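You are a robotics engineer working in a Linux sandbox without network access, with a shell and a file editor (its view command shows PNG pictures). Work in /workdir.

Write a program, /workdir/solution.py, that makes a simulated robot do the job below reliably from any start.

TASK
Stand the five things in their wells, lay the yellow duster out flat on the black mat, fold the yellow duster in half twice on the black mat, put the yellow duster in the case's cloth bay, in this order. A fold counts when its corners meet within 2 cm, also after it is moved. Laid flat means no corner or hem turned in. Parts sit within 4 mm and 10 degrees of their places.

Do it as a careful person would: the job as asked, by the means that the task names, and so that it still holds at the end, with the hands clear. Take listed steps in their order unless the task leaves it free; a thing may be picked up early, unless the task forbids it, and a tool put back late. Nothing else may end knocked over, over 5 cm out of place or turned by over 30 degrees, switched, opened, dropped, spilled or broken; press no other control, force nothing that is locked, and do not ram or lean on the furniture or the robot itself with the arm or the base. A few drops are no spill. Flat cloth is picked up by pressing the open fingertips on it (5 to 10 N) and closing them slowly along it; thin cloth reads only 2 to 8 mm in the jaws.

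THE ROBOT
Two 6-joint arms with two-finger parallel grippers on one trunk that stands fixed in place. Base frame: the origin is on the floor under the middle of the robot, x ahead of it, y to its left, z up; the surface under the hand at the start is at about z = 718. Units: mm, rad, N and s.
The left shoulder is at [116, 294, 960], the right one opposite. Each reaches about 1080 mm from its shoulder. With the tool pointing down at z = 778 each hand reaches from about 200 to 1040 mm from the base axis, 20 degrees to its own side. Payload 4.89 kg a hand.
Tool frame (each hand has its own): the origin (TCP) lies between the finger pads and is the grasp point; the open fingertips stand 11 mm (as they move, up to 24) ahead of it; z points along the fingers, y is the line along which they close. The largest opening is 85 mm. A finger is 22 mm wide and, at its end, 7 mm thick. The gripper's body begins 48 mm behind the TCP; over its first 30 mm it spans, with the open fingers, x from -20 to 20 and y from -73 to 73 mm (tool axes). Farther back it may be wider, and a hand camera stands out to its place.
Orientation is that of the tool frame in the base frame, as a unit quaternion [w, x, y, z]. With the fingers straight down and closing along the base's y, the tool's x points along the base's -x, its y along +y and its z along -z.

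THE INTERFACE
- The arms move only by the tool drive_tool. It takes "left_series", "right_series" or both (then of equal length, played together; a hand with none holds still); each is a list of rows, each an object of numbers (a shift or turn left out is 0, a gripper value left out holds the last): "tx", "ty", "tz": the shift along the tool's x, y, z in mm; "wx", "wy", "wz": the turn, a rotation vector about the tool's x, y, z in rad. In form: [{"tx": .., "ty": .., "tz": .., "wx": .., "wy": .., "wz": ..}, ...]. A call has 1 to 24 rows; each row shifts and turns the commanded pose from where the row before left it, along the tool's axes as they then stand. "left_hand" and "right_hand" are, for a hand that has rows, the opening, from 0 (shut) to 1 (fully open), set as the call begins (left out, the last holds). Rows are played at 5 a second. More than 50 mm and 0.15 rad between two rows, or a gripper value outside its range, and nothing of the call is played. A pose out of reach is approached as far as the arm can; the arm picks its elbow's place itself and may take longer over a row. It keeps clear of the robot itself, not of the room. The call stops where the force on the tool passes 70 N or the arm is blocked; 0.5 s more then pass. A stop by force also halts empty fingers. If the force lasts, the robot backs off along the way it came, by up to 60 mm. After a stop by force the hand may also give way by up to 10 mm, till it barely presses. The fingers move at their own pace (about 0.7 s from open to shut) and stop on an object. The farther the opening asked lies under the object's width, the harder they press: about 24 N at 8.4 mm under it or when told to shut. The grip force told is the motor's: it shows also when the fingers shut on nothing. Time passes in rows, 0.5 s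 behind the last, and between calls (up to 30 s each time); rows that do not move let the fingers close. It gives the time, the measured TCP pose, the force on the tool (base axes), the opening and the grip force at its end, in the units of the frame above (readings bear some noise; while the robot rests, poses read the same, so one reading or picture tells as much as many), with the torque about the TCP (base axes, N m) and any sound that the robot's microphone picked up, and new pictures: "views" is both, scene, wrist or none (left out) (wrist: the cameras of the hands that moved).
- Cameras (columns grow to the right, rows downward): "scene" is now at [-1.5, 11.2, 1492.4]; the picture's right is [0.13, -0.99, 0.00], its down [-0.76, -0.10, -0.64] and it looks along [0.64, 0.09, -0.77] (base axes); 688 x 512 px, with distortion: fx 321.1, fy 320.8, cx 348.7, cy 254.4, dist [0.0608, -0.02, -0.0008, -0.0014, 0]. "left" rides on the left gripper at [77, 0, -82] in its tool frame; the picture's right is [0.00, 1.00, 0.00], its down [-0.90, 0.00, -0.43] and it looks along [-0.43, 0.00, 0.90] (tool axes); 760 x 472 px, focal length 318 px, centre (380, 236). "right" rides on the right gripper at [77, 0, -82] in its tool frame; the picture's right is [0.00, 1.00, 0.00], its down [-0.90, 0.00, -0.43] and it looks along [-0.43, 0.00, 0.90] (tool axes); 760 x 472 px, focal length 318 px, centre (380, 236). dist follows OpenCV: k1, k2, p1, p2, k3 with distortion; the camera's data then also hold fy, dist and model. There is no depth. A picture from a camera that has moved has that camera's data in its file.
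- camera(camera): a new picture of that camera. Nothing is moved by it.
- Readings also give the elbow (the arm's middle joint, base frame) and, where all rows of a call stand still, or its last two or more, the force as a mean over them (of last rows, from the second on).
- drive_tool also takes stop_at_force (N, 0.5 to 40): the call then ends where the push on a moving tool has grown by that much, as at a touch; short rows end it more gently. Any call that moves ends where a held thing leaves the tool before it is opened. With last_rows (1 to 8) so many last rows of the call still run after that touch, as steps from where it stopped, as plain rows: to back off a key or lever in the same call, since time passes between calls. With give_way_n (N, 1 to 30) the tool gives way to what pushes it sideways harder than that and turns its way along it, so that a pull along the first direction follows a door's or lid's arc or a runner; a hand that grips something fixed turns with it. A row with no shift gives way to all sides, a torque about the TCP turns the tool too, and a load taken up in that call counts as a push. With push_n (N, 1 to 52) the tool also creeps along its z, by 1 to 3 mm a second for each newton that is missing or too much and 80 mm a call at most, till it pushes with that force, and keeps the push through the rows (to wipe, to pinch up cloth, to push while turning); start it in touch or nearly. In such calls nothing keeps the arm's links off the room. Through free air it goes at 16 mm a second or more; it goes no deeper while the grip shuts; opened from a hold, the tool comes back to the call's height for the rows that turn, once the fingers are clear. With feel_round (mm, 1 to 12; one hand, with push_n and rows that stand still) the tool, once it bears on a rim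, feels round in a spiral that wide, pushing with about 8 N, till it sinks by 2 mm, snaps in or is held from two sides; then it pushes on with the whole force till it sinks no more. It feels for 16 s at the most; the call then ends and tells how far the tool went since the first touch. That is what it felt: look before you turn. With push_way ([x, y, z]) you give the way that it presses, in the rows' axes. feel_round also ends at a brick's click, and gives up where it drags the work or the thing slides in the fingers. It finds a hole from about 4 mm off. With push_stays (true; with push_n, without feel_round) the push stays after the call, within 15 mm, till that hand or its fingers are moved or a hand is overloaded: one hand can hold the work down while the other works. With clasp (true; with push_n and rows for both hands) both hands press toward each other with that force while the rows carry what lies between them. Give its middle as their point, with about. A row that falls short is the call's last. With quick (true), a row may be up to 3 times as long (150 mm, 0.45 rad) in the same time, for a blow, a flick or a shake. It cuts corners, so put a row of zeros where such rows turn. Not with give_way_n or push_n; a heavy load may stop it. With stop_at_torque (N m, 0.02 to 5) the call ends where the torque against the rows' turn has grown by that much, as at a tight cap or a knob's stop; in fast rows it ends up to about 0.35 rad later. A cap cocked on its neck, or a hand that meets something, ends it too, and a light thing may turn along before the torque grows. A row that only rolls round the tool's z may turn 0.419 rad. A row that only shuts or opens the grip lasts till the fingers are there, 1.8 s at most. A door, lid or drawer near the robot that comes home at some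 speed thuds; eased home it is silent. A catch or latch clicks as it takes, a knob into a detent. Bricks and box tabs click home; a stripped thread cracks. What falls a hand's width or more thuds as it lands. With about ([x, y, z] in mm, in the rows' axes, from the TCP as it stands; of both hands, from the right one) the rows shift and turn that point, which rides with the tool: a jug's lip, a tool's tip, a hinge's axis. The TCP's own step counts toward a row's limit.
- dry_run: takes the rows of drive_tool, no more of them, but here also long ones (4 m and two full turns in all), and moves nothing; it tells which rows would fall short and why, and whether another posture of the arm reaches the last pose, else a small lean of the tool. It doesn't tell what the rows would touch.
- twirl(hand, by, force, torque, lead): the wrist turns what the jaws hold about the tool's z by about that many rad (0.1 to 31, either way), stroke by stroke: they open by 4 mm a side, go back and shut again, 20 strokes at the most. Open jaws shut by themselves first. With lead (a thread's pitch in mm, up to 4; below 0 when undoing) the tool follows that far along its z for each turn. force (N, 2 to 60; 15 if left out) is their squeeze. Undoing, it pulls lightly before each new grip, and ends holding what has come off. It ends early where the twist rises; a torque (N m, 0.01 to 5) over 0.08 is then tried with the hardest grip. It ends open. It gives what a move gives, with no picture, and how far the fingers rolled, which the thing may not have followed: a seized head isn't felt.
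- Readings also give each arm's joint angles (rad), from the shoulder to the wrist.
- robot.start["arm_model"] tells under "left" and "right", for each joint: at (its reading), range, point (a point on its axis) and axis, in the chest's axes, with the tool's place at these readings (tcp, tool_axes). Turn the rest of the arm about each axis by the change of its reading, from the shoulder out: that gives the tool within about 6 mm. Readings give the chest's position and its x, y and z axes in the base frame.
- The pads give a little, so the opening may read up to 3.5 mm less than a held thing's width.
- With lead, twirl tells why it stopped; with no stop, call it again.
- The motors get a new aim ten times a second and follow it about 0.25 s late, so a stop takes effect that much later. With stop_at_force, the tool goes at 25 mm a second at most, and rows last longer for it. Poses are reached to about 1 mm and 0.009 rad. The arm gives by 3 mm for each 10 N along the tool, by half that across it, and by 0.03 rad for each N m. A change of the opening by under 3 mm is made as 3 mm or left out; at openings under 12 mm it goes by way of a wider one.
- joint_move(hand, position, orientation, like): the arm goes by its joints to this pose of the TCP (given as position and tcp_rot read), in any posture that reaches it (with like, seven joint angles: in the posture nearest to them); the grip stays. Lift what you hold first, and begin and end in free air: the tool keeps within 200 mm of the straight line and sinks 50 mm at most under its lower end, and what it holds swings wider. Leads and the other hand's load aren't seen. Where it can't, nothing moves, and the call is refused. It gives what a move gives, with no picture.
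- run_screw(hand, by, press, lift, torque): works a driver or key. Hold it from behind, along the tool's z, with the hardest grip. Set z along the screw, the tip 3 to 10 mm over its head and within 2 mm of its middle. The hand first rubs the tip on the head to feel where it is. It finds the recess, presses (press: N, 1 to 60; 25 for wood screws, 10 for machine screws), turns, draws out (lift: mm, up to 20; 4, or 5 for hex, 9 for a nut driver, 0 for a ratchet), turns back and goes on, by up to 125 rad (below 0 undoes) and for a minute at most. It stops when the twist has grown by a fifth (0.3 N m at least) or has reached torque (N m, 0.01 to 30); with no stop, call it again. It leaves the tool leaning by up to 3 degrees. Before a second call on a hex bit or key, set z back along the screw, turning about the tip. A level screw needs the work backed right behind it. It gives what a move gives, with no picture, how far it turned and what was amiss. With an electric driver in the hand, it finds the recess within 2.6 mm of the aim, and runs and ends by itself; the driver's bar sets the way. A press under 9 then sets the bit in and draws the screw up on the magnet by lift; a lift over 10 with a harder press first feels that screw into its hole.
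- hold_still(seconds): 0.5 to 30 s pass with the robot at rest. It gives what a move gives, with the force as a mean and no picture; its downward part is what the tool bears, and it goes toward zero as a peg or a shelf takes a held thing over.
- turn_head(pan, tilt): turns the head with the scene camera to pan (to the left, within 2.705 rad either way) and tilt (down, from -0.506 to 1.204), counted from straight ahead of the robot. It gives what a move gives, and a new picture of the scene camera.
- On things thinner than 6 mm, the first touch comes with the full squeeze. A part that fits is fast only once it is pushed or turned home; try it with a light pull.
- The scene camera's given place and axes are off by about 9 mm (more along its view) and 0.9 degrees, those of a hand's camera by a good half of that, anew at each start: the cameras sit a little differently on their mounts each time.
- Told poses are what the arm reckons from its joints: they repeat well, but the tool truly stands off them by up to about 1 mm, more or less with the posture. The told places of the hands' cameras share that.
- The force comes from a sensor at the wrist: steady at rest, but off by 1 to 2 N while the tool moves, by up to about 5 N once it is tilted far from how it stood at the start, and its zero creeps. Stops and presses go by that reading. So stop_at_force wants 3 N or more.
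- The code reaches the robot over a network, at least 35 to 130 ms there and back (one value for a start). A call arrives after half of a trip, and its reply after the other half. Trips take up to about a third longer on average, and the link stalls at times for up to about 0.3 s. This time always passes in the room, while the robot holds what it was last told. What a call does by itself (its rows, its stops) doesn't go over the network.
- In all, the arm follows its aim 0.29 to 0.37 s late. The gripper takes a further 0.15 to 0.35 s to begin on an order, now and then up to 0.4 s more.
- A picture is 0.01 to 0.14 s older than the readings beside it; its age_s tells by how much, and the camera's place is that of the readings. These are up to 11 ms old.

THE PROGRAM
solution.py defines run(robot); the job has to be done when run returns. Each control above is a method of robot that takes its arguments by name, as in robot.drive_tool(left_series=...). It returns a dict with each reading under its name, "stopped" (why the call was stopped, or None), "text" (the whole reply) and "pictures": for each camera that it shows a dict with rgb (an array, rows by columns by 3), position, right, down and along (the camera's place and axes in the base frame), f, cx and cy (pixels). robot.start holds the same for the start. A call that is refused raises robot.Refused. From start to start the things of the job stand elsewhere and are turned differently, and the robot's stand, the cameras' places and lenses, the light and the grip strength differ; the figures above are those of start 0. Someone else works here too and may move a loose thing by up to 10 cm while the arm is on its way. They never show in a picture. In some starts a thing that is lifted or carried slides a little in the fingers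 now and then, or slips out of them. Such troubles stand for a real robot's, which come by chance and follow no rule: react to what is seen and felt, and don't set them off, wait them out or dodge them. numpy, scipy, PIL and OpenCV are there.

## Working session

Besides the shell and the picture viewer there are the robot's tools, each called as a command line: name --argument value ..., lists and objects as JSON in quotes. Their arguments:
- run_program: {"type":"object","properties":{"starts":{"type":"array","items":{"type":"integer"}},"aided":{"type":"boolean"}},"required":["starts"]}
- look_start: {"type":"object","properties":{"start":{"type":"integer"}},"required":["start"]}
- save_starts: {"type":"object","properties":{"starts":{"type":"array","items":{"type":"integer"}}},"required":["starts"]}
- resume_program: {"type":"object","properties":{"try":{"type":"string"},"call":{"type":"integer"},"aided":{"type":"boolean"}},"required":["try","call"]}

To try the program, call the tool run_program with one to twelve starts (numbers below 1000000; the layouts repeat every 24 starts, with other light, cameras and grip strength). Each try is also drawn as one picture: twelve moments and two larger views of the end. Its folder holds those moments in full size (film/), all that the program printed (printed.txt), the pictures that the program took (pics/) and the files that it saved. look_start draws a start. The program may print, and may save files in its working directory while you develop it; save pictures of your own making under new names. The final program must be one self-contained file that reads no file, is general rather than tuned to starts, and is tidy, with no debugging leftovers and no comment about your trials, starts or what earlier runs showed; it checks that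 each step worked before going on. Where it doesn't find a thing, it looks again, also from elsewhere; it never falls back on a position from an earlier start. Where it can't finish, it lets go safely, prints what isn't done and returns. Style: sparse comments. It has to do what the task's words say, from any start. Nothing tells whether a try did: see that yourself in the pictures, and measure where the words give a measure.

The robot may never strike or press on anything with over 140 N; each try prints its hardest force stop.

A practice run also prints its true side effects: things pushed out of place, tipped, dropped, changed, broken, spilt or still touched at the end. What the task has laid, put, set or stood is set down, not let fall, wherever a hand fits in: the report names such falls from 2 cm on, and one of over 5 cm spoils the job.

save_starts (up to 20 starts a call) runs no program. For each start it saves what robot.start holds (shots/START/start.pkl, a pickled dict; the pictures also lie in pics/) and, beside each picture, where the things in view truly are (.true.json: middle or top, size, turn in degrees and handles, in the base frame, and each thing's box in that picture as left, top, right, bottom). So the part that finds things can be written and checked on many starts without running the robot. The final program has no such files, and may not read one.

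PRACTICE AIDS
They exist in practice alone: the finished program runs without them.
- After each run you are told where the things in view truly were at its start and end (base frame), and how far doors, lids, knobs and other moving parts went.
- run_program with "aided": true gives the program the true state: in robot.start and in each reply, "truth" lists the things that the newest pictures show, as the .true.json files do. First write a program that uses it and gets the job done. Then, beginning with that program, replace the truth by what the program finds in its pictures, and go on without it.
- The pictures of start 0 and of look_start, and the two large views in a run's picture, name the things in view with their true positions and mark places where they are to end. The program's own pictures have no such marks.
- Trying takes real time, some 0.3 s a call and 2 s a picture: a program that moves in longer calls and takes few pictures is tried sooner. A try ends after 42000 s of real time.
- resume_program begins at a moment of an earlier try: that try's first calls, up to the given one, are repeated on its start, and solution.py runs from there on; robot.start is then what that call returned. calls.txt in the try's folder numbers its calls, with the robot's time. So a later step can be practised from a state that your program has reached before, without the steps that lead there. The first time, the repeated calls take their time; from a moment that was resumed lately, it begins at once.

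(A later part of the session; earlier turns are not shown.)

```bash
cd /workdir; cat dev/b.sh; dev/b.sh; wc solution.py; awk 'length>120' solution.py | wc -l; sed -n 1,420p solution.py
```

```text
#!/bin/bash
cd /workdir; cat src/[a-w]_*.py > solution.py; [ $# -gt 0 ] && cat src/x_trace.py >> solution.py; for x in "$@"; do cat src/x_$x.py >> solution.py; done; python -m py_compile solution.py
  1992  13237 106875 solution.py
4
"""Packs the guitar care case: five things into their wells, then the duster, flattened and folded twice."""
import collections
import contextlib
import functools
import itertools

import cv2
import numpy as np
from scipy import ndimage, optimize
from scipy.spatial.transform import Rotation

HANDS = ("left", "right")
UP = np.array([0.0, 0.0, 1.0])
LENS = np.array([77.0, 0.0, -82.0])
ROW, STILL = ("tx", "ty", "tz", "wx", "wy", "wz"), {"tx": 0.0}


class Trouble(Exception):
    """A step that could not be carried out."""


# ---------------------------------------------------------------- geometry

def unit(v):
    v = np.asarray(v, float)
    return v / max(np.linalg.norm(v), 1e-9)


def length(v):
    return np.linalg.norm(v, axis=-1)


def turn(rotvec):
    return Rotation.from_rotvec(rotvec).as_matrix()


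def rotvec(matrix):
    return Rotation.from_matrix(matrix).as_rotvec()


def heading(angle):
    return np.array([np.cos(angle), np.sin(angle), 0.0])


def bearing(v):
    return np.arctan2(v[1], v[0])


def wrap(angle, period=2 * np.pi):
    return (angle + period / 2) % period - period / 2


def at_height(p, z):
    return np.array([p[0], p[1], z], float)


def tool_axes(along, closing):
    z = unit(along)
    y = unit(closing - z * (closing @ z))
    return np.column_stack([np.cross(y, z), y, z])


def compose(a, b):
    """Poses are pairs of a place and axes; this is b, given in the frame of a."""
    return a[0] + a[1] @ b[0], a[1] @ b[1]


def inverse(a):
    return -a[1].T @ a[0], a[1].T


def facing(yaw, lean=0.0):
    """Fingers down and leaning toward yaw, with the camera behind them."""
    return turn(UP * yaw) @ turn([0, np.pi - lean, 0])


# ---------------------------------------------------------------- arms

class Chain:
    """Kinematic model of one arm."""
    JOINTS = [0, 1, 3, 4, 5, 6]

    def __init__(self, model, chest):
        self.zero = np.array(model["at"])[self.JOINTS]
        self.range = np.array(model["range"])[self.JOINTS]
        self.points = np.array(model["point"])[self.JOINTS] + chest
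        self.axes = np.array([unit(a) for a in np.array(model["axis"])[self.JOINTS]])
        self.skews = [np.cross(np.eye(3), a) for a in self.axes]
        self.tcp = np.array(model["tcp"]) + chest
        self.tool = Rotation.from_matrix(np.array(model["tool_axes"]).T).as_matrix()
        self.base = self.points[0]
        lateral, out = self.axes[1], np.cross(self.axes[1], UP)
        wrist = self.points[4] + self.axes[4] * ((self.points[5] - self.points[4]) @ self.axes[4])
        self.upper, self.fore = [length(np.cross(v, lateral)) for v in np.diff(self.points[1:4], axis=0)]
        self.link, self.hand = length(wrist - self.points[4]), length(self.tcp - wrist)
        self.side = (wrist - self.base) @ lateral
        self.signs = np.sign([self.axes[0][2], 1, 1, 1, self.axes[4] @ out, self.axes[5][2]])
        self.zero_posture = self.posture(self.tcp, self.tool)

    def forward(self, q):
        rot, shift, points, axes = np.eye(3), np.zeros(3), [], []
        for point, axis, skew, angle in zip(self.points, self.axes, self.skews, q - self.zero):
            points.append(rot @ point + shift)
            axes.append(rot @ axis)
            rot = rot @ (np.eye(3) + np.sin(angle) * skew + (1 - np.cos(angle)) * skew @ skew)
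            shift = points[-1] - rot @ point
        return rot @ self.tcp + shift, rot @ self.tool, np.array(points), np.array(axes)

    def solve(self, p, rot, margin=0.1):
        """Elbow-up joint angles for a pose, or None."""
        angles = self.posture(p, rot)
        if angles is None:
            return None
        q = self.zero + (angles - self.zero_posture) * self.signs
        q[5] = wrap(q[5])
        return q if np.all((q > self.range[:, 0] + margin) & (q < self.range[:, 1] - margin)) else None

    def posture(self, p, rot):
        wrist = p - rot[:, 2] * self.hand - self.base
        span = length(wrist[:2])
        if span < abs(self.side) + 60:
            return None
        yaw = bearing(wrist) - np.arcsin(self.side / span)
        local = np.array([heading(yaw), heading(yaw + np.pi / 2), UP])
        wrist, (x, _, z) = local @ wrist, (local @ rot).T
        if abs(z[1]) > 0.95:
            return None
        link = unit([-z[2], 0, z[0]])
        out, _, high = wrist - link * self.link
        cosine = (out ** 2 + high ** 2 - self.upper ** 2 - self.fore ** 2) / (2 * self.upper * self.fore)
        if abs(cosine) > 1:
            return None
        elbow = np.arccos(cosine)
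        rise = np.arctan2(high, out) + np.arctan2(self.fore * np.sin(elbow), self.upper + self.fore * cosine)
        roll = np.arctan2(-link @ (local @ rot[:, 1]), -link @ x)
        return np.array([yaw, -rise, elbow, np.arctan2(link[2], link[0]) - rise + elbow, np.arcsin(z[1]), roll])


class Body:
    """The robot, with its latest readings and straight-line moves."""

    def __init__(self, robot):
        self.robot = robot
        self.reading = robot.start
        chest = np.array(robot.start["chest position"])
        self.chain = {h: Chain(robot.start["arm_model"][h], chest) for h in HANDS}

    def pose(self, hand):
        w, x, y, z = self.reading[hand + "_tcp_rot"]
        return np.array(self.reading[hand + "_position"]), Rotation.from_quat([x, y, z, w]).as_matrix()

    def joints(self, hand):
        return np.array(self.reading[hand + "_joint angles"])[Chain.JOINTS]

    def width(self, hand):
        return self.reading[hand + "_width"]

    def force(self, hand):
        return np.array(self.reading[hand + "_force"])

    def wrench(self, hand):
        return np.array([self.reading[hand + "_force"], self.reading[hand + "_ft_torque"]])

    def drive(self, **arguments):
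        self.reading = self.robot.drive_tool(**arguments)
        return self.reading["stopped"]

    def follow(self, paths, step=45.0, swing=0.14, grip=None, **options):
        """Takes each hand through its poses, all in time with each other. Returns why it stopped early, if so."""
        rows, aims = {h: [] for h in paths}, {h: [] for h in paths}
        last = {h: self.pose(h) for h in paths}
        for goals in zip(*paths.values()):
            legs = {h: (p - last[h][0], rotvec(last[h][1].T @ rot)) for h, (p, rot) in zip(paths, goals)}
            count = int(max(max(length(s) / step, length(w) / swing) for s, w in legs.values())) + 1
            for h, (shift, spin) in legs.items():
                for i in range(count):
                    local = (last[h][1] @ turn(spin * i / count)).T @ shift
                    values = np.concatenate([local, spin]) / count
                    rows[h].append(dict(zip(ROW, values.tolist())))
                    aims[h].append(last[h][0] + shift * (i + 1) / count)
            last = dict(zip(paths, goals))
        openings = {h + "_hand": float(np.clip(mm / 85, 0, 1)) for h, mm in (grip or {}).items()}
        for first in range(0, len(next(iter(rows.values()))), 24):
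            stopped = self.drive(**{h + "_series": r[first:first + 24] for h, r in rows.items()}, **openings, **options)
            if stopped:
                return stopped
            if any(length(self.pose(h)[0] - aims[h][first:first + 24][-1]) > 15 for h in paths):
                return "an arm fell short"
            openings = {}
        return None

    def move(self, hand, p, rot=None, grip=None, **options):
        rot = self.pose(hand)[1] if rot is None else rot
        return self.follow({hand: [(p, rot)]}, grip=None if grip is None else {hand: grip}, **options)

    def jaws(self, openings, rows=1, **options):
        series = {h + "_series": [STILL] * rows for h in openings}
        return self.drive(**series, **{h + "_hand": float(np.clip(mm / 85, 0, 1)) for h, mm in openings.items()},
                          **options)


# ---------------------------------------------------------------- pictures

class View:
    """One picture. mount is the camera's small shift and turn from its told place; tool is its hand's pose."""

    def __init__(self, picture, mount=np.zeros(6), tool=None, opening=85.0):
        self.rgb = np.asarray(picture["rgb"])
        self.told_place = np.array(picture["position"], float)
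        self.told_axes = np.column_stack([picture["right"], picture["down"], picture["along"]])
        self.focal = np.array([picture["f"], picture.get("fy", picture["f"])])
        self.centre = np.array([picture["cx"], picture["cy"]]) - 0.5
        self.dist = picture.get("dist")
        self.tool, self.opening = tool, opening
        self.smooth = cv2.GaussianBlur(self.rgb.astype(np.float32), (0, 0), 0.8)
        self.grey = self.smooth.mean(axis=2)
        self.remount(mount)

    def remount(self, mount):
        self.mount = mount
        self.place = self.told_place + self.told_axes @ mount[:3]
        self.axes = self.told_axes @ turn(mount[3:])
        self.__dict__.pop("clear", None)

    def clear(self):
        """The part of the picture that the hand doesn't hide."""
        clear = np.pad(np.ones(np.array(self.grey.shape) - 4, bool), 2)
        half, tip = self.opening / 2, tip_reach(self.opening)
        sections = [(12, half - 0.5, half + 8.5, tip + 0.5), (12, half - 0.5, half + 14, tip - 8),
                    (12, half - 0.5, half + 18, tip - 36), (20, half - 1, half + 34, tip - 50), (20, 0, 75, -75)]
        for (first, second), side in itertools.product(zip(sections, sections[1:]), (-1, 1) if self.tool else ()):
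            corners = [(x, side * y, z) for w, *ys, z in (first, second) for x in (-w, w) for y in ys]
            clear &= ~self.shadow(self.tool[0] + corners @ self.tool[1].T)
        if self.tool:
            clear[int(self.project(self.tool[0] + self.tool[1] @ [38, 0, -61])[1]):] = False
        return clear

    def shadow(self, points):
        """The part of the picture that a convex body with these corners covers."""
        mask = np.zeros(self.grey.shape, np.uint8)
        cv2.fillConvexPoly(mask, cv2.convexHull(np.int32(np.clip(self.project(points), -3e3, 3e3).round())), 1)
        return mask > 0

    def project(self, points):
        local = (np.asarray(points) - self.place) @ self.axes
        flat = local[..., :2] / np.maximum(local[..., 2:], 1e-3)
        if self.dist is not None:
            k1, k2, p1, p2, k3 = self.dist
            x, y = np.clip(flat[..., 0], -9, 9), np.clip(flat[..., 1], -9, 9)
            r2 = np.minimum(x * x + y * y, 2.0)
            gain = 1 + r2 * (k1 + r2 * (k2 + r2 * k3))
            flat = np.stack([x * gain + 2 * p1 * x * y + p2 * (r2 + 2 * x * x),
                             y * gain + 2 * p2 * x * y + p1 * (r2 + 2 * y * y)], axis=-1)
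        return flat * self.focal + self.centre

    def scale(self, point):
        """Pixels per mm at a point."""
        return self.focal[0] / max((point - self.place) @ self.axes[:, 2], 60)

    def rays(self, pixels):
        flat = (np.asarray(pixels, float) - self.centre) / self.focal
        return np.concatenate([flat, np.ones_like(flat[..., :1])], axis=-1) @ self.axes.T

    def on_level(self, pixels, z):
        rays = self.rays(pixels)
        return self.place + rays * (z - self.place[2]) / np.minimum(rays[..., 2:], -1e-3)

    def sample(self, image, points):
        """Values of an image of this view at points of the room; 0 outside the picture."""
        pixels = np.clip(self.project(points), -9, 9999).astype(np.float32)
        grid = pixels.reshape(-1, pixels.shape[-2], 2)
        values = cv2.remap(np.asarray(image, np.float32), grid, None, cv2.INTER_LINEAR)
        return values.reshape(pixels.shape[:-1] + image.shape[2:])


class Frame:
    """A level frame on the table."""

    def __init__(self, origin, yaw):
        self.origin, self.yaw = np.asarray(origin, float), yaw
        self.axes = turn(UP * yaw)

    def to_room(self, local):
        return self.origin + np.asarray(local, float) @ self.axes.T

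    def to_local(self, points):
        return (np.asarray(points) - self.origin) @ self.axes

    def beyond(self, local):
        """A frame that is given in this one."""
        return Frame(self.to_room(local.origin), self.yaw + local.yaw)

    def grid(self, xs, ys, z=0.0):
        x, y = np.meshgrid(xs, ys)
        return self.to_room(np.stack([x, y, np.full(x.shape, z)], axis=-1))


def find_edges(view, points, outward, along, reach, usable, image=None, least=3.0):
    """Looks along each outward direction for a dark-to-light edge. Gives pixels, their normals and which were found."""
    image = view.grey if image is None else image
    pixels = view.project(points)
    ahead = view.project(points + outward) - pixels
    tangents = view.project(points + along) - pixels
    normals = tangents[:, ::-1] * [1, -1] / np.maximum(length(tangents), 1e-9)[:, None]
    normals *= np.sign(np.sum(normals * ahead, axis=1))[:, None]
    steps = np.arange(-reach - 1, reach + 1.01, 0.25)
    lines = np.clip(pixels[:, None] + steps[:, None] * normals[:, None], -9, 9999).astype(np.float32)
    profile = cv2.remap(image, lines, None, cv2.INTER_CUBIC)
    slope = ndimage.gaussian_filter1d(profile, 2.5, axis=1, order=1, mode="nearest") * 4
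    best = slope.argmax(axis=1)
    seen = cv2.remap(usable.astype(np.uint8), lines, None, cv2.INTER_NEAREST).all(axis=1)
    found = seen & (slope.max(axis=1) > least) & (np.abs(steps[best]) < reach)
    return pixels + steps[best][:, None] * normals, normals, found


# ---------------------------------------------------------------- the bench

# Sizes in the bench frame: origin on the table under the cloth bay's middle, x toward the mat, y toward the back.
MAT, MAT_HALF = np.array([365.6, -31.6, 0.0]), 210.0
BOARD_TOP, BAY_FLOOR, WELL_FLOOR, FOAM_TOP = 12.0, 17.0, 24.0, 42.5
RIM, RIM_HALF = (-68.5, 0.2, 44.5, (374.4, 223.3)), 0.9
TABLE = (-604, 588, -278, 620, -60, 0)
BOARD = (-280, 140, -239, 121, 0, BOARD_TOP)
CASE = (-258, 121, -115, 115, 0, BAY_FLOOR)
BAY = (-113, 113, -109, 109)
WALLS = [(-258, -113, -115, 115, 0, 44), (113, 121, -115, 115, 0, 44),
         (-113, 113, -115, -109, 0, 44), (-113, 113, 109, 115, 0, 44)]
KEEP_OUT = [(270, 480, 335, 620, 0, 1500), (-1200, -215, -1200, -298, -60, 48), (-1200, -330, -1200, -300, 0, 110)]
TRUNK = [(-300, 150, -400, 400, 0, 810), (-300, 75, -130, 130, 0, 1600), (0, 176, 234, 354, 0, 1000),
         (0, 176, -354, -234, 0, 1000)]
WELLS = {"tin": (-215.4, -12.3, 52.8), "tuner": (-184.3, -78.1, 43.1, 25.1), "slide": (-144.6, -12.1, 24.9),
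         "oil": (-147.8, 64.9, 29.7), "cleaner": (-217.8, 64.7, 38.8)}


def inside(points, box, grow=0.0):
    x, y = points[..., 0], points[..., 1]
    return (x > box[0] - grow) & (x < box[1] + grow) & (y > box[2] - grow) & (y < box[3] + grow)


def on_mat(points, grow=0.0):
    return np.abs(points - MAT)[..., :2].max(axis=-1) < MAT_HALF + grow


def tip_reach(opening):
    """How far the fingertips stand ahead of the TCP."""
    return np.sqrt(57.15 ** 2 - (opening / 2 - 5) ** 2) - 33


def hand_balls(opening):
    """The hand as balls (x, y, z, radius) in the tool frame."""
    half, tip = opening / 2, tip_reach(opening)
    finger = [(x, half + 3.7, tip - back, 3.7) for x in (-8, 0, 8) for back in (3, 11, 19, 27)]
    finger += [(x, y, z, r) for x in (-7, 7) for y, z, r in (
        (half + 8, tip - 38, 8), (half + 18, tip - 56, 13), (half * 0.6 + 38, -50 - half / 2, 13), (52, -85, 17),
        (15, -68, 15))]
    finger = np.array(finger)
    return np.vstack([finger, finger * [1, -1, 1, 1], [(0, 0, z, 43) for z in (-110, -150, -195, -242)],
                      [(80, 0, -93, 31), (50, 0, -110, 22)]])


def placed(balls, p, rot):
    return np.column_stack([p + balls[:, :3] @ rot.T, balls[:, 3]])


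def arm_balls(chain, q):
    _, _, points, axes = chain.forward(q)
    elbow = points[2] + axes[2] * 131
    links = [(points[0], points[1], 3, 62), (points[1], elbow, 9, 54), (elbow, points[2], 3, 57),
             (points[2], points[3], 9, 42), (points[3] - axes[3] * 20, points[4], 5, 44),
             (points[4] - axes[4] * 10, points[4] + axes[4] * 110, 4, 44)]
    return np.vstack([np.column_stack([np.linspace(a, b, n), np.full(n, r)]) for a, b, n, r in links])


def gap_between(these, those):
    return (length(these[:, None, :3] - those[:, :3]) - these[:, 3:] - those[:, 3]).min()


class Obstacles:
    """Boxes and cylinders, each given as (middle, axes, half sizes, whether round)."""

    def __init__(self, solids):
        self.middles, self.axes, self.halves, self.round = (np.array(part) for part in zip(*solids))

    def gap(self, balls):
        local = np.abs((balls[None, :, :3] - self.middles[:, None]) @ self.axes)
        local[self.round, :, 0] = length(local[self.round, :, :2])
        local[self.round, :, 1] = -1e3
        beyond = local - self.halves[:, None]
        return (length(np.maximum(beyond, 0)) + np.minimum(beyond.max(axis=2), 0) - balls[:, 3]).min()


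def block(frame, box):
    low, high = np.array(box[::2], float), np.array(box[1::2], float)
    return frame.to_room((low + high) / 2), frame.axes, (high - low) / 2, False


def sketch(points, slant, level):
    """Rough colours of the bench, seen along slant at points that lie at the given level."""
    table, foam = (points + slant / slant[2] * (z - level) for z in (0, FOAM_TOP))
    colours = np.empty(points.shape, np.float32)
    colours[:] = 180, 175, 170
    colours[on_mat(table)] = 85, 75, 72
    colours[inside(table, BOARD)] = 170, 125, 95
    colours[inside(foam, CASE) | inside((foam + 2 * table) / 3, CASE)] = 120, 50, 50
    colours[inside(foam, CASE, -6)] = 135, 120, 122
    colours[inside(foam, BAY)] = 90, 82, 80
    for x, y, *size in WELLS.values():
        offset = np.abs(foam[..., :2] - [x, y]) / np.array(size) * 2
        colours[(length(offset) if len(size) == 1 else offset.max(axis=-1)) < 1] = 50
    return colours


def match_sketch(view, guess, middle, half, level, span, yaws, step):
    """Slides and turns a part of the sketch over a picture. Gives the best likeness and its bench frame."""
    ticks = np.arange(-int(np.hypot(*half) / step), int(np.hypot(*half) / step) + 1) * step
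    field = np.arange(-int(span / step) - len(ticks) // 2, int(span / step) + len(ticks) // 2 + 1) * step
    ground = Frame(guess.to_room([*middle, 0]), 0.0)
    points = ground.grid(field, field, level)
    seen = view.sample(view.clear, points) > 0.5
```

```bash
cd /workdir; sed -n 420,900p solution.py
```

```text
    seen = view.sample(view.clear, points) > 0.5
    picture = np.clip(view.sample(view.smooth, points), 50, 180)
    picture[~seen] = picture[seen].mean(axis=0) if seen.any() else 0
    best = (0.0, guess)
    for yaw in guess.yaw + yaws:
        local = Frame([*middle, 0], -yaw).grid(ticks, ticks)
        used = np.all(np.abs(local[..., :2] - middle) < half, axis=-1) & ~on_mat(local, -70)
        pattern = sketch(local, (view.place - guess.origin) @ turn(UP * yaw), level)
        pattern = (pattern - pattern[used].mean(axis=0)) * used[..., None]
        weights = used.astype(np.float32)
        spread = cv2.matchTemplate((picture ** 2).sum(axis=2), weights, cv2.TM_CCORR) - sum(
            cv2.matchTemplate(c, weights, cv2.TM_CCORR) ** 2 for c in cv2.split(picture)) / used.sum()
        likeness = cv2.matchTemplate(picture, pattern, cv2.TM_CCORR) / np.sqrt(
            np.maximum(spread, 100 * used.sum()) * (pattern ** 2).sum())
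        _, score, _, spot = cv2.minMaxLoc(likeness)
        if score > best[0]:
            centre = ground.to_room([*field[np.array(spot) + len(ticks) // 2], 0])
            best = (score, Frame(centre - turn(UP * yaw) @ [*middle, 0], yaw))
    return best


def box_outline(x, y, z, size, count):
    along = np.linspace(-0.38, 0.38, count)[:, None]
    sides = [np.array(side) for side in ((1, 0, 0), (-1, 0, 0), (0, 1, 0), (0, -1, 0))]
    return (np.vstack([[x, y, z] + (s / 2 + along * np.cross(UP, s)) * [*size, 0] for s in sides]),
            np.repeat(sides, count, axis=0))


def well_rims(names):
    rims = []
    ring = np.array([heading(a) for a in np.linspace(0, 2 * np.pi, 32, endpoint=False)])
    for x, y, *size in (WELLS[name] for name in names):
        rims.append(([x, y, FOAM_TOP] + ring * size[0] / 2, ring) if len(size) == 1
                    else box_outline(x, y, FOAM_TOP, size, 8))
    return [np.vstack(part) for part in zip(*rims)]


def finger_edges(view):
    """Points, outward directions and tangents of the outline of the open finger pads."""
    edges = [((11, y, 7.5), (0, 0, 1), (0, 1, 0)) for y in np.linspace(44.5, 47.8, 6)]
    edges += [((-11, 42.9, z), (0, -1, 0), (0, 0, 1)) for z in np.linspace(-20, 5, 12)]
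    edges += [((11, 49.1, z), (0, 1, 0), (0, 0, 1)) for z in np.linspace(2, 6, 4)]
    points, outward, along = np.vstack([edges, np.multiply(edges, [1, -1, 1])]).transpose(1, 0, 2) @ view.tool[1].T
    return points + view.tool[0], outward, along


def spot_fingers(view, steady):
    """Points on the pads' outline, and the pixels at which they stand out most from the background."""
    points, outward, _ = finger_edges(view)
    ticks = np.arange(-16, 16.1, 1.25)
    shifts = np.array(list(itertools.product(ticks, ticks, ticks * 1.4))) @ view.axes.T
    outer, inner = (view.sample(steady, points + outward * side + shifts[:, None]) for side in (1.2, -1.2))
    return points, view.project(points + shifts[np.minimum(outer - inner, 40).sum(axis=1).argmax()])


def calibrate(sightings, bench, fixed=False):
    """Fits a camera's mount, and the bench frame unless it is fixed, to the edges of wells, mat and fingers.

    sightings pairs each view with where the bench roughly seems to be in it, and the middle of what it shows.
    """
    scale = np.array([1, 1, 1, 1e-3, 1e-3, 1e-3])
    marks, outward = (np.vstack(part) for part in zip(well_rims(WELLS), box_outline(*MAT, [2 * MAT_HALF] * 2, 14)))
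    views = [view for view, _, _ in sightings]
    steady = np.mean([np.minimum(view.grey, 140) for view in views], axis=0)

    def applied(x):
        for view in views:
            view.remount(x[:6] * scale)
        return bench if fixed else Frame(bench.origin + x[6:9], bench.yaw + x[9] * 1e-3)

    def rough_errors(x):
        frame = applied(x)
        errors = [view.project(frame.to_room(points)) - pixels for view, points, pixels in rough]
        return np.append(np.vstack(errors + [views[0].project(pad_points) - pad_pixels]), x * ([0.2] * 6 + [0.01] * 4))

    def edge_errors(x):
        points = applied(x).to_room(marks)
        return np.concatenate([np.sum((view.project(points if own is None else own) - pixels) * normals, axis=1)[found]
                               for view, own, pixels, normals, found in edges] + [x / 20])

    x = np.zeros(10)
    applied(x)
    rough = [(view, points, view.project(seeming.to_room(points))) for view, seeming, middle in sightings
             for points in [box_outline(*middle, (200, 200), 2)[0]]]
    pad_points, pad_pixels = spot_fingers(views[0], steady)
    x = optimize.least_squares(rough_errors, x, loss="soft_l1", f_scale=2).x
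    for reach in (7, 4, 2):
        frame = applied(x)
        sides = outward @ frame.axes.T
        edges = [(view, None, *find_edges(view, frame.to_room(marks), sides, np.cross(UP, sides), reach, view.clear))
                 for view in views]
        edges += [(view, pads[0], *find_edges(view, *pads, reach, steady >= 0, steady, 8))
                  for view in views for pads in [finger_edges(view)]]
        fit = optimize.least_squares(edge_errors, x, loss="soft_l1" if reach > 4 else "cauchy", f_scale=reach / 4)
        x = fit.x
    if np.sum(np.abs(fit.fun) < 1) < 30 * len(views):
        raise Trouble("the pictures of the bench don't agree")
    return x[:6] * scale, applied(x)


def fit_case(case, sights, wells, reaches, with_rim=True):
    """Shifts and turns the case's frame onto the edges of empty wells and of its red rim.

    sights pairs each view with its usable part. Also gives the share of the edges that fit.
    """
    def varied(x):
        return Frame(pivot + [x[0], x[1], 0] + turn(UP * x[2] / 300) @ (case.origin - pivot), case.yaw + x[2] / 300)

    def errors(x):
        return np.concatenate([np.sum((view.project(varied(x).to_room(local)) - pixels) * normals, axis=1)[found]
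                               for view, local, pixels, normals, found in edges] + [x * [0.3, 0.3, stiffness]])

    def marks(view):
        if wells:
            yield *well_rims(wells), view.grey
        if with_rim:
            points, outward = box_outline(*RIM, 30)
            outward = outward * np.sign(np.sum((points - case.to_local(view.place)) * outward, axis=1))[:, None]
            logs = np.log(view.smooth + 12)
            yield points + outward * RIM_HALF, outward, 100 * (logs[..., 1] - logs[..., 0])

    pivot, stiffness = (case.origin, 0.3) if with_rim else (case.to_room(well_rims(wells)[0].mean(axis=0)), 10)
    x = np.zeros(3)
    for reach in reaches:
        frame = varied(x)
        edges = [(view, local, *find_edges(view, frame.to_room(local), sides, np.cross(UP, sides),
                                           max(2, reach * view.scale(pivot)), usable, image))
                 for view, usable in sights for local, outward, image in marks(view)
                 for sides in [outward @ frame.axes.T]]
        fit = optimize.least_squares(errors, x, loss="soft_l1" if reach > 3 else "cauchy", f_scale=max(0.7, reach / 4))
        x = fit.x
    return varied(x), np.sum(np.abs(fit.fun) < 1.5) / (len(fit.fun) + 10)


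def settle_on_mat(view, bench):
    """Corrects the small error of one picture's pose by the mat's border."""
    marks, outward = box_outline(*MAT, [2 * MAT_HALF] * 2, 30)
    marks, outward = bench.to_room(marks), outward @ bench.axes.T

    def errors(x):
        view.remount(mount + x * [1, 1, 1, 3e-3, 3e-3, 3e-3])
        return np.append(np.sum((view.project(marks) - pixels) * normals, axis=1)[found], x * 0.5)

    x, clear, mount = np.zeros(6), view.clear, view.mount
    for reach in (5, 2):
        pixels, normals, found = find_edges(view, marks, outward, np.cross(UP, outward), reach, clear, least=10)
        x = optimize.least_squares(errors, x, loss="soft_l1", f_scale=0.5).x
        errors(x)


# ---------------------------------------------------------------- the five things

SIZES = {"cleaner": (38, 38, 85), "oil": (29, 29, 68), "tuner": (42, 24, 46), "tin": (52, 52, 40),
         "slide": (24, 24, 60)}
# Round things as convex parts, each a list of (radius, height); the first part is the coloured one.
PROFILES = {"cleaner": [[(19, 1.5), (19, 68.5), (17.5, 70.5)], [(10, 70.5), (10, 85.5)]],
            "oil": [[(14.5, 1.5), (14.5, 53.5), (13, 56)], [(7.5, 56), (7.5, 68.3)]],
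            "tin": [[(26, 1.5), (26, 34), (24.3, 39.7)]],
            "slide": [[(12, 0), (12, 60)]]}
TOP_RINGS = {"tin": 23.2, "slide": 9.3}


def ramp(value, low, high):
    return np.clip((value - low) / (high - low), 0, 1)


def tint(name, colours):
    """How much white-balanced colours look like those of a thing, from 0 to 1."""
    logs = np.log(colours + 12)
    a, b = logs[..., 0] - logs[..., 1], logs[..., 1] - logs[..., 2]
    if name == "cleaner":
        return ramp(-b, 0.08, 0.2) * ramp(-a, -0.08, 0.02)
    if name == "oil":
        return ramp(-a, 0.03, 0.18) * ramp(b, 0.08, 0.16)
    if name == "tuner":
        return ramp(-b, 0.1, 0.22) * ramp(a, 0.06, 0.16)
    if name == "tin":
        return ramp(a + 0.3 * b, 0.42, 0.55) * ramp(b, 0.06, 0.14) * ramp(a - b, -0.3, -0.05)
    return ramp(b, 0.27, 0.42) * ramp(b - a, -0.18, -0.03) * ramp(a, -0.05, 0.05)


def yellowness(colours):
    return (colours[..., :2].min(axis=-1) - colours[..., 2]) / (colours.max(axis=-1) + 10)


class Thing:
    """One of the five things at a pose, with its foot sunk by so much in a well."""

    def __init__(self, name, middle, axes, sunk=0.0):
        self.name, self.middle, self.axes, self.sunk = name, np.asarray(middle, float), axes, sunk
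        self.half = np.array(SIZES[name]) / 2
        self.round = name in PROFILES

    def solid(self):
        return self.middle, self.axes, self.half, self.round

    def moved(self, shift, rot=np.eye(3)):
        return Thing(self.name, shift + rot @ self.middle, rot @ self.axes)

    def to_room(self, local):
        return self.middle + np.maximum(local, [-np.inf, -np.inf, self.sunk - self.half[2]]) @ self.axes.T

    def skin(self, parts=None, around=12, levels=4):
        """Points all over its surface."""
        if not self.round:
            cube = np.array(list(itertools.product(np.linspace(-1, 1, levels + 1), repeat=3)))
            return self.to_room(cube[np.sum(np.abs(cube) == 1, axis=1) >= 2] * self.half)
        ring = np.array([heading(a) for a in np.linspace(0, 2 * np.pi, around, endpoint=False)])
        rings = [ring * r + UP * (z - self.half[2]) for part in PROFILES[self.name][:parts]
                 for r, z in list(np.linspace(part[0], part[1], levels)) + part[2:]]
        return self.to_room(np.vstack(rings))

    def balls(self):
        return np.pad(self.skin(), ((0, 0), (0, 1)), constant_values=3.0)

    def meets(self, other):
        return Obstacles([self.solid()]).gap(other.balls()) < 0

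    def crown(self, eye):
        """Points of the cap, lid, display or bore that are seen from eye."""
        eye = (eye - self.middle) @ self.axes + UP * self.half[2]
        points = np.array([(-1, -1, 0), (-1, 1, 0), (1, -1, 0), (1, 1, 0)]) * self.half
        parts = PROFILES.get(self.name, ())
        if len(parts) > 1:
            points = np.vstack([points * 0.2 + UP * (2 * self.half[2] - down) for down in (3, 11)])
            seen = ~hidden(points, eye, parts[:1])
        else:
            points = points * (0.35 if self.round else np.array([0.25, 0.1, 0])) + UP * 2 * self.half[2]
            seen = np.full(4, eye[2] > 2 * self.half[2] + 0.25 * length(eye[:2]))
        return self.to_room(points[seen] - UP * self.half[2])

    def twins(self):
        """Poses in which its coloured part fills about the same room."""
        if not self.round:
            return [Thing(self.name, self.middle, self.axes @ turn([0, k * np.pi / 2, 0])) for k in (1, 2, 3)]
        cap = 2 * self.half[2] - PROFILES[self.name][0][-1][1]
        return [Thing(self.name, self.to_room(-UP * cap), self.axes @ turn([np.pi, 0, 0]))]

    def outline(self, eye, spacing=5.0):
        """The edges seen from eye, as points and tangents."""
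        eye = (eye - self.middle) @ self.axes + UP * self.half[2]
        edges = []
        if self.round:
            parts = PROFILES[self.name]
            for part in parts:
                edges += [(points[seen], along[seen]) for points, along in lathe_edges(part, eye, spacing)
                          for seen in [~hidden(points, eye, [other for other in parts if other is not part])]]
            if self.name in TOP_RINGS and eye[2] > 2 * self.half[2] + 0.2 * length(eye[:2]):
                edges.append(circle(TOP_RINGS[self.name], 2 * self.half[2], spacing * 0.7))
        else:
            eye = eye - UP * self.half[2]
            for (i, j, k), sj, sk in itertools.product(((0, 1, 2), (1, 2, 0), (2, 0, 1)), (-1, 1), (-1, 1)):
                if (eye[j] * sj > self.half[j]) != (eye[k] * sk > self.half[k]):
                    points = np.zeros((int(2 * self.half[i] / spacing), 3))
                    points[:, i] = np.linspace(-1, 1, len(points)) * (self.half[i] - 3)
                    points[:, j], points[:, k] = sj * (self.half[j] - 0.4), sk * (self.half[k] - 0.4)
                    edges.append((points + UP * self.half[2], np.tile(np.eye(3)[i], (len(points), 1))))
        points, along = (np.vstack(part) for part in zip(*edges))
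        return self.to_room(points - UP * self.half[2]), along @ self.axes.T


def circle(radius, z, spacing):
    angles = np.linspace(0, 2 * np.pi, int(2 * np.pi * radius / spacing), endpoint=False)
    ring = np.column_stack([np.cos(angles), np.sin(angles), 0 * angles])
    return ring * radius + UP * z, ring[:, [1, 0, 2]] * [-1, 1, 0]


def lathe_edges(profile, eye, spacing):
    """The outline of a convex round part: its rims where one side of them is seen, and its two flanks."""
    corners = np.array([(0, profile[0][1])] + profile + [(0, profile[-1][1])], float)
    normals = np.diff(corners, axis=0)[:, ::-1] * [1, -1]
    for (radius, z), below, above in zip(profile, normals, normals[1:]):
        points, along = circle(radius, z, spacing)
        sight = np.column_stack([points[:, :2] @ eye[:2] / radius - radius, eye[2] - points[:, 2]])
        edge = (sight @ below > 0) != (sight @ above > 0)
        yield points[edge], along[edge]
    (radius, low), (_, high) = profile[:2]
    for side in (-1, 1) if length(eye[:2]) > radius * 1.2 else ():
        count = int((high - low) * length(unit(eye)[:2]) / spacing)
        flank = heading(bearing(eye) + side * np.arccos(radius / length(eye[:2]))) * radius
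        yield flank + UP * np.linspace(low + 2, high - 2, count)[:, None], np.tile(UP, (count, 1))


def hidden(points, eye, parts):
    sight = (eye - points) / length(eye - points)[:, None]
    probes = points + sight * np.array([2, 5, 9, 14, 22, 35])[:, None, None]
    covered = np.zeros(len(points), bool)
    for part in parts:
        covered |= np.any((length(probes[..., :2]) < part[0][0]) & (probes[..., 2] > part[0][1])
                          & (probes[..., 2] < part[-1][1]), axis=0)
    return covered


class Evidence:
    """What one picture tells about one of the things."""

    def __init__(self, view, name, white, bench, others=()):
        self.view = view
        colours = view.smooth * np.float32(white.mean() / white)
        logs = np.log(colours + 25)
        self.tint = tint(name, colours).astype(np.float32)
        self.layers = np.dstack([logs.mean(axis=2), 2 * (logs[..., 0] - logs[..., 1]),
                                 2 * (logs[..., 1] - logs[..., 2])])
        dx, dy = (cv2.Sobel(self.layers, cv2.CV_32F, *order) / 8 for order in ((1, 0), (0, 1)))
        self.tensor = np.dstack([np.sum(a * b, axis=2) for a, b in ((dx, dx), (dx, dy), (dy, dy))])
        self.usable = view.clear.copy()
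        for other in others:
            self.usable &= ~view.shadow(other.skin())
        rows, columns = np.indices(view.grey.shape)
        self.telling = self.usable.copy()
        if name in ("tin", "slide"):
            # The floor and the duster have much the same colours as these two.
            over_table = inside(bench.to_local(view.on_level(np.dstack([columns, rows]), bench.origin[2])), TABLE, -8)
            blobs, _ = ndimage.label(over_table & (yellowness(colours) > 0.3))
            large = np.bincount(blobs.ravel()) > 5000 * view.scale(bench.to_room(MAT)) ** 2
            self.telling &= over_table & ~ndimage.binary_dilation(large[blobs] & (blobs > 0), iterations=3)
        bright = colours.max(axis=2) / white.mean()
        light, dark, plain = ramp(bright, 0.5, 0.8), ramp(-bright, -0.7, -0.45), 1 - self.tint
        digits = ramp(cv2.blur(logs[..., 1] - logs[..., 0], (5, 5)), -0.05, 0.05)
        self.crown = {"cleaner": plain * light, "oil": plain * (0.4 + 0.6 * dark), "slide": dark, "tin": plain,
                      "tuner": 2 * digits - 0.5}[name]

    def lines(self, thing, spacing):
        """Outline points, their pixels and their outward normals in the picture."""
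        points, along = thing.outline(self.view.place, spacing)
        pixels = self.view.project(points)
        normals = (self.view.project(points + along) - pixels)[:, ::-1] * [1, -1]
        return points, pixels, normals / np.maximum(length(normals), 1e-9)[:, None]

    def scores(self, thing, shifts=np.zeros((1, 3))):
        """For shifted copies of a thing: how well edges and colour fit, and how much of it is in view."""
        _, pixels, normals = self.lines(thing, 5.0)
        middle = self.view.project(thing.middle)
        slides = self.view.project(thing.middle + shifts)[:, None] - middle
        hull = cv2.convexHull(np.float32(self.view.project(thing.skin(1, levels=2))))[:, 0]
        hull = np.vstack([hull, (hull + np.roll(hull, 1, axis=0)) / 2])
        centre = (hull.min(axis=0) + hull.max(axis=0)) / 2

        def at(places):
            spots = np.clip((places + slides).round().astype(int), 0, np.array(self.tint.shape[::-1]) - 1)
            return spots[..., 1], spots[..., 0]

        def mean(values, weights):
            return np.sum(values * weights, axis=1) / (weights.sum(axis=1) + 2)

        spots = at(pixels)
        tensor, seen = self.tensor[spots], self.usable[spots]
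        across = np.sum(tensor * np.column_stack([normals[:, 0] ** 2, 2 * normals.prod(axis=1), normals[:, 1] ** 2]), 2)
        edges = mean((across / (tensor[..., 0] + tensor[..., 2] + 0.04 ** 2)) ** 2, seen)
        inner = at(np.vstack([centre + (hull - centre) * k for k in (0.75, 0.92)]))
        outer = at(centre + (hull - centre) * 1.3)
        colour = mean(self.tint[inner], self.telling[inner]) - mean(self.tint[outer], self.telling[outer])
        top = at(self.view.project(thing.crown(self.view.place)))
        return 0.6 * edges + 0.35 * colour + 0.2 * mean(self.crown[top] - 0.5, self.usable[top]), seen.mean(axis=1)

    def edges(self, thing, reach):
        """Outline points, the pixels of the edges found near them, and the normals there."""
        points, pixels, normals = self.lines(thing, 2.5)
        steps = np.arange(-reach - 1, reach + 1.01, 0.25)
        lines = np.clip(pixels[:, None] + steps[:, None] * normals[:, None], -9, 9999).astype(np.float32)
        profile = cv2.remap(self.layers, lines, None, cv2.INTER_CUBIC)
        slope = length(ndimage.gaussian_filter1d(profile, 2.0, axis=1, order=1, mode="nearest")) * 4
        peaks = slope * (slope == ndimage.maximum_filter1d(slope, 5, axis=1)) * (np.abs(steps) < reach)
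        best = (np.sqrt(peaks) * (1 - 0.5 * (steps / reach) ** 2)).argmax(axis=1)
        pixels = pixels + steps[best][:, None] * normals
        spots = np.clip(pixels.round().astype(int), 0, np.array(self.tint.shape[::-1]) - 1)
        found = self.usable[spots[:, 1], spots[:, 0]] & (peaks[np.arange(len(best)), best] > 0.025)
        return points[found], pixels[found], normals[found]


def fitness(evidence, thing, shifts=np.zeros((1, 3))):
    scores, shares = np.array([e.scores(thing, shifts) for e in evidence]).transpose(1, 0, 2)
    return np.sum(scores * shares, axis=0) / (shares.sum(axis=0) + 0.1 * len(evidence))


def snap(evidence, thing, reaches, leeway=(10, 10, 10, 0.3, 0.3, 0.3), axes=np.eye(3)):
    """Draws a thing's outline onto the edges in the pictures. leeway is its likely error along and about axes."""
    def varied(x):
        shift, spin = (x * leeway).reshape(2, 3) @ axes.T
        return Thing(thing.name, thing.middle + shift, turn(spin) @ thing.axes, thing.sunk)

    def errors(x):
        now = varied(x)
        return np.concatenate([np.sum((view.project(now.to_room(local)) - pixels) * normals, axis=1)
                               for view, local, pixels, normals in edges])

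    x = np.zeros(6)
    for reach in reaches:
        now = varied(x)
        edges = [(e.view, (points - now.middle) @ now.axes, pixels, normals) for e in evidence
                 for points, pixels, normals in [e.edges(now, max(2, reach * e.view.scale(now.middle)))]]
        for _ in range(4):
            miss = errors(x)
            slopes = np.column_stack([(errors(x + step) - miss) / 1e-3 for step in np.eye(6) * 1e-3])
            weighted = slopes.T / (1 + (miss / max(0.7, reach / 2)) ** 2)
            x = x - np.linalg.solve(weighted @ slopes + np.eye(6), weighted @ miss + x)
    return varied(x)


def attitudes(name):
    """Ways in which a thing may stand, lean or lie."""
    if name in PROFILES:
        rings = ((0, 1), (0.2, 6), (0.42, 10), (1.15, 20), (1.36, 20), (1.57, 24), (1.8, 20), (np.pi, 1))
        return [turn(heading(a) * tilt) for tilt, count in rings[:6 if name == "slide" else 8]
                for a in np.linspace(0, 2 * np.pi, count, endpoint=False)]
    leans = [np.eye(3)] + [turn(heading(a * np.pi / 4) * tilt) for a in range(8) for tilt in (0.27, 0.52)]
    rests = [np.eye(3), turn([np.pi / 2, 0, 0]), turn([0, np.pi / 2, 0])]
    return [lean @ turn(UP * a) @ rest for lean in leans for rest in rests for a in np.arange(12) * np.pi / 12]


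def likely_spots(evidence, name, bench):
    """Places on the bench where the pictures agree on a patch of a thing's colour."""
    xs, ys = np.arange(-560, 580, 4.0), np.arange(-310, 220, 4.0)
    points = np.array([bench.grid(xs, ys, z) for z in (15, 30, 45, 60, 75)])
    total, count = 0, 0
    for e in evidence:
        values = e.view.sample(e.tint * e.telling, points)
        near, wide = (ndimage.uniform_filter(values, (1, n, n)) for n in (SIZES[name][1] // 4 | 1, 31))
        total = total + np.sqrt(np.maximum(near - wide, 0))
        count = count + e.view.sample(e.usable, points)
    votes = total / (count + 0.5)
    for _ in range(4):
        best = np.unravel_index(votes.argmax(), votes.shape)
        if votes[best] < 0.1:
            return
        yield points[best]
        votes[length((points - points[best])[..., :2]) < 45] = 0


def find_thing(evidence, name, bench, clearance, hunch=None):
    """The pose that explains the pictures best, and its score. clearance gives heights over what is underneath."""
    def judged(guess):
        fitted = snap(evidence, guess, (4, 3, 2, 1))
        hover = abs(clearance(fitted.skin(around=24, levels=12), -2).min())
        return fitness(evidence, fitted)[0] - 0.15 * ramp(hover, 3, 25) + 0.02 * fitted.axes[2, 2], fitted

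    def rested(spot, attitude):
        thing = Thing(name, spot, bench.axes @ attitude)
        shifts = offsets - UP * clearance(thing.skin() + offsets[:, None], -3).min(axis=1)[:, None]
        scores = fitness(evidence, thing, shifts)
        return scores.max(), thing.moved(shifts[scores.argmax()])

    def improved(so_far, guesses, count):
        leaders = sorted(guesses, key=lambda pair: -pair[0])[:count]
        return max([so_far] + [judged(thing) for _, thing in leaders], key=lambda pair: pair[0])

    ticks = np.arange(-21, 21.1, 3)
    offsets = bench.grid(ticks, ticks).reshape(-1, 3) - bench.origin
    best = judged(hunch) if hunch and evidence else (-1.0, None)
    for spot in likely_spots(evidence, name, bench) if evidence else ():
        tries = [rested(spot, attitude) for attitude in attitudes(name)]
        best = improved(improved(best, tries[:1], 1), tries, 7)
        for _ in range(3):
            best = improved(best, [best] + [(0, twin) for twin in best[1].twins()], 4)
        if best[0] > 0.6:
            return best
    if name in PROFILES and evidence:
        tiles = bench.grid(np.arange(-400, 300, 45), np.arange(-255, 140, 45), 35).reshape(-1, 3)
        best = improved(best, [rested(spot, np.eye(3)) for spot in tiles], 4)
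    return best


# ---------------------------------------------------------------- the duster's outline

SIDE = 315.0
# A pinch leaves a crease, which would curl a corner if it were any nearer to it.
MARGIN = 30


def fit_line(points):
    """Middle, direction from first to last, and largest miss of a line through points."""
    middle = points.mean(axis=0)
    along = np.linalg.svd(points - middle, full_matrices=False)[2][0]
    along = along * np.sign(along @ (points[-1] - points[0]))
    return middle, along, length(np.cross(points - middle, along)).max()


def crossing(a, u, b, v):
    return a + u * np.cross(b - a, v)[2] / max(np.cross(u, v)[2], 0.05)
```

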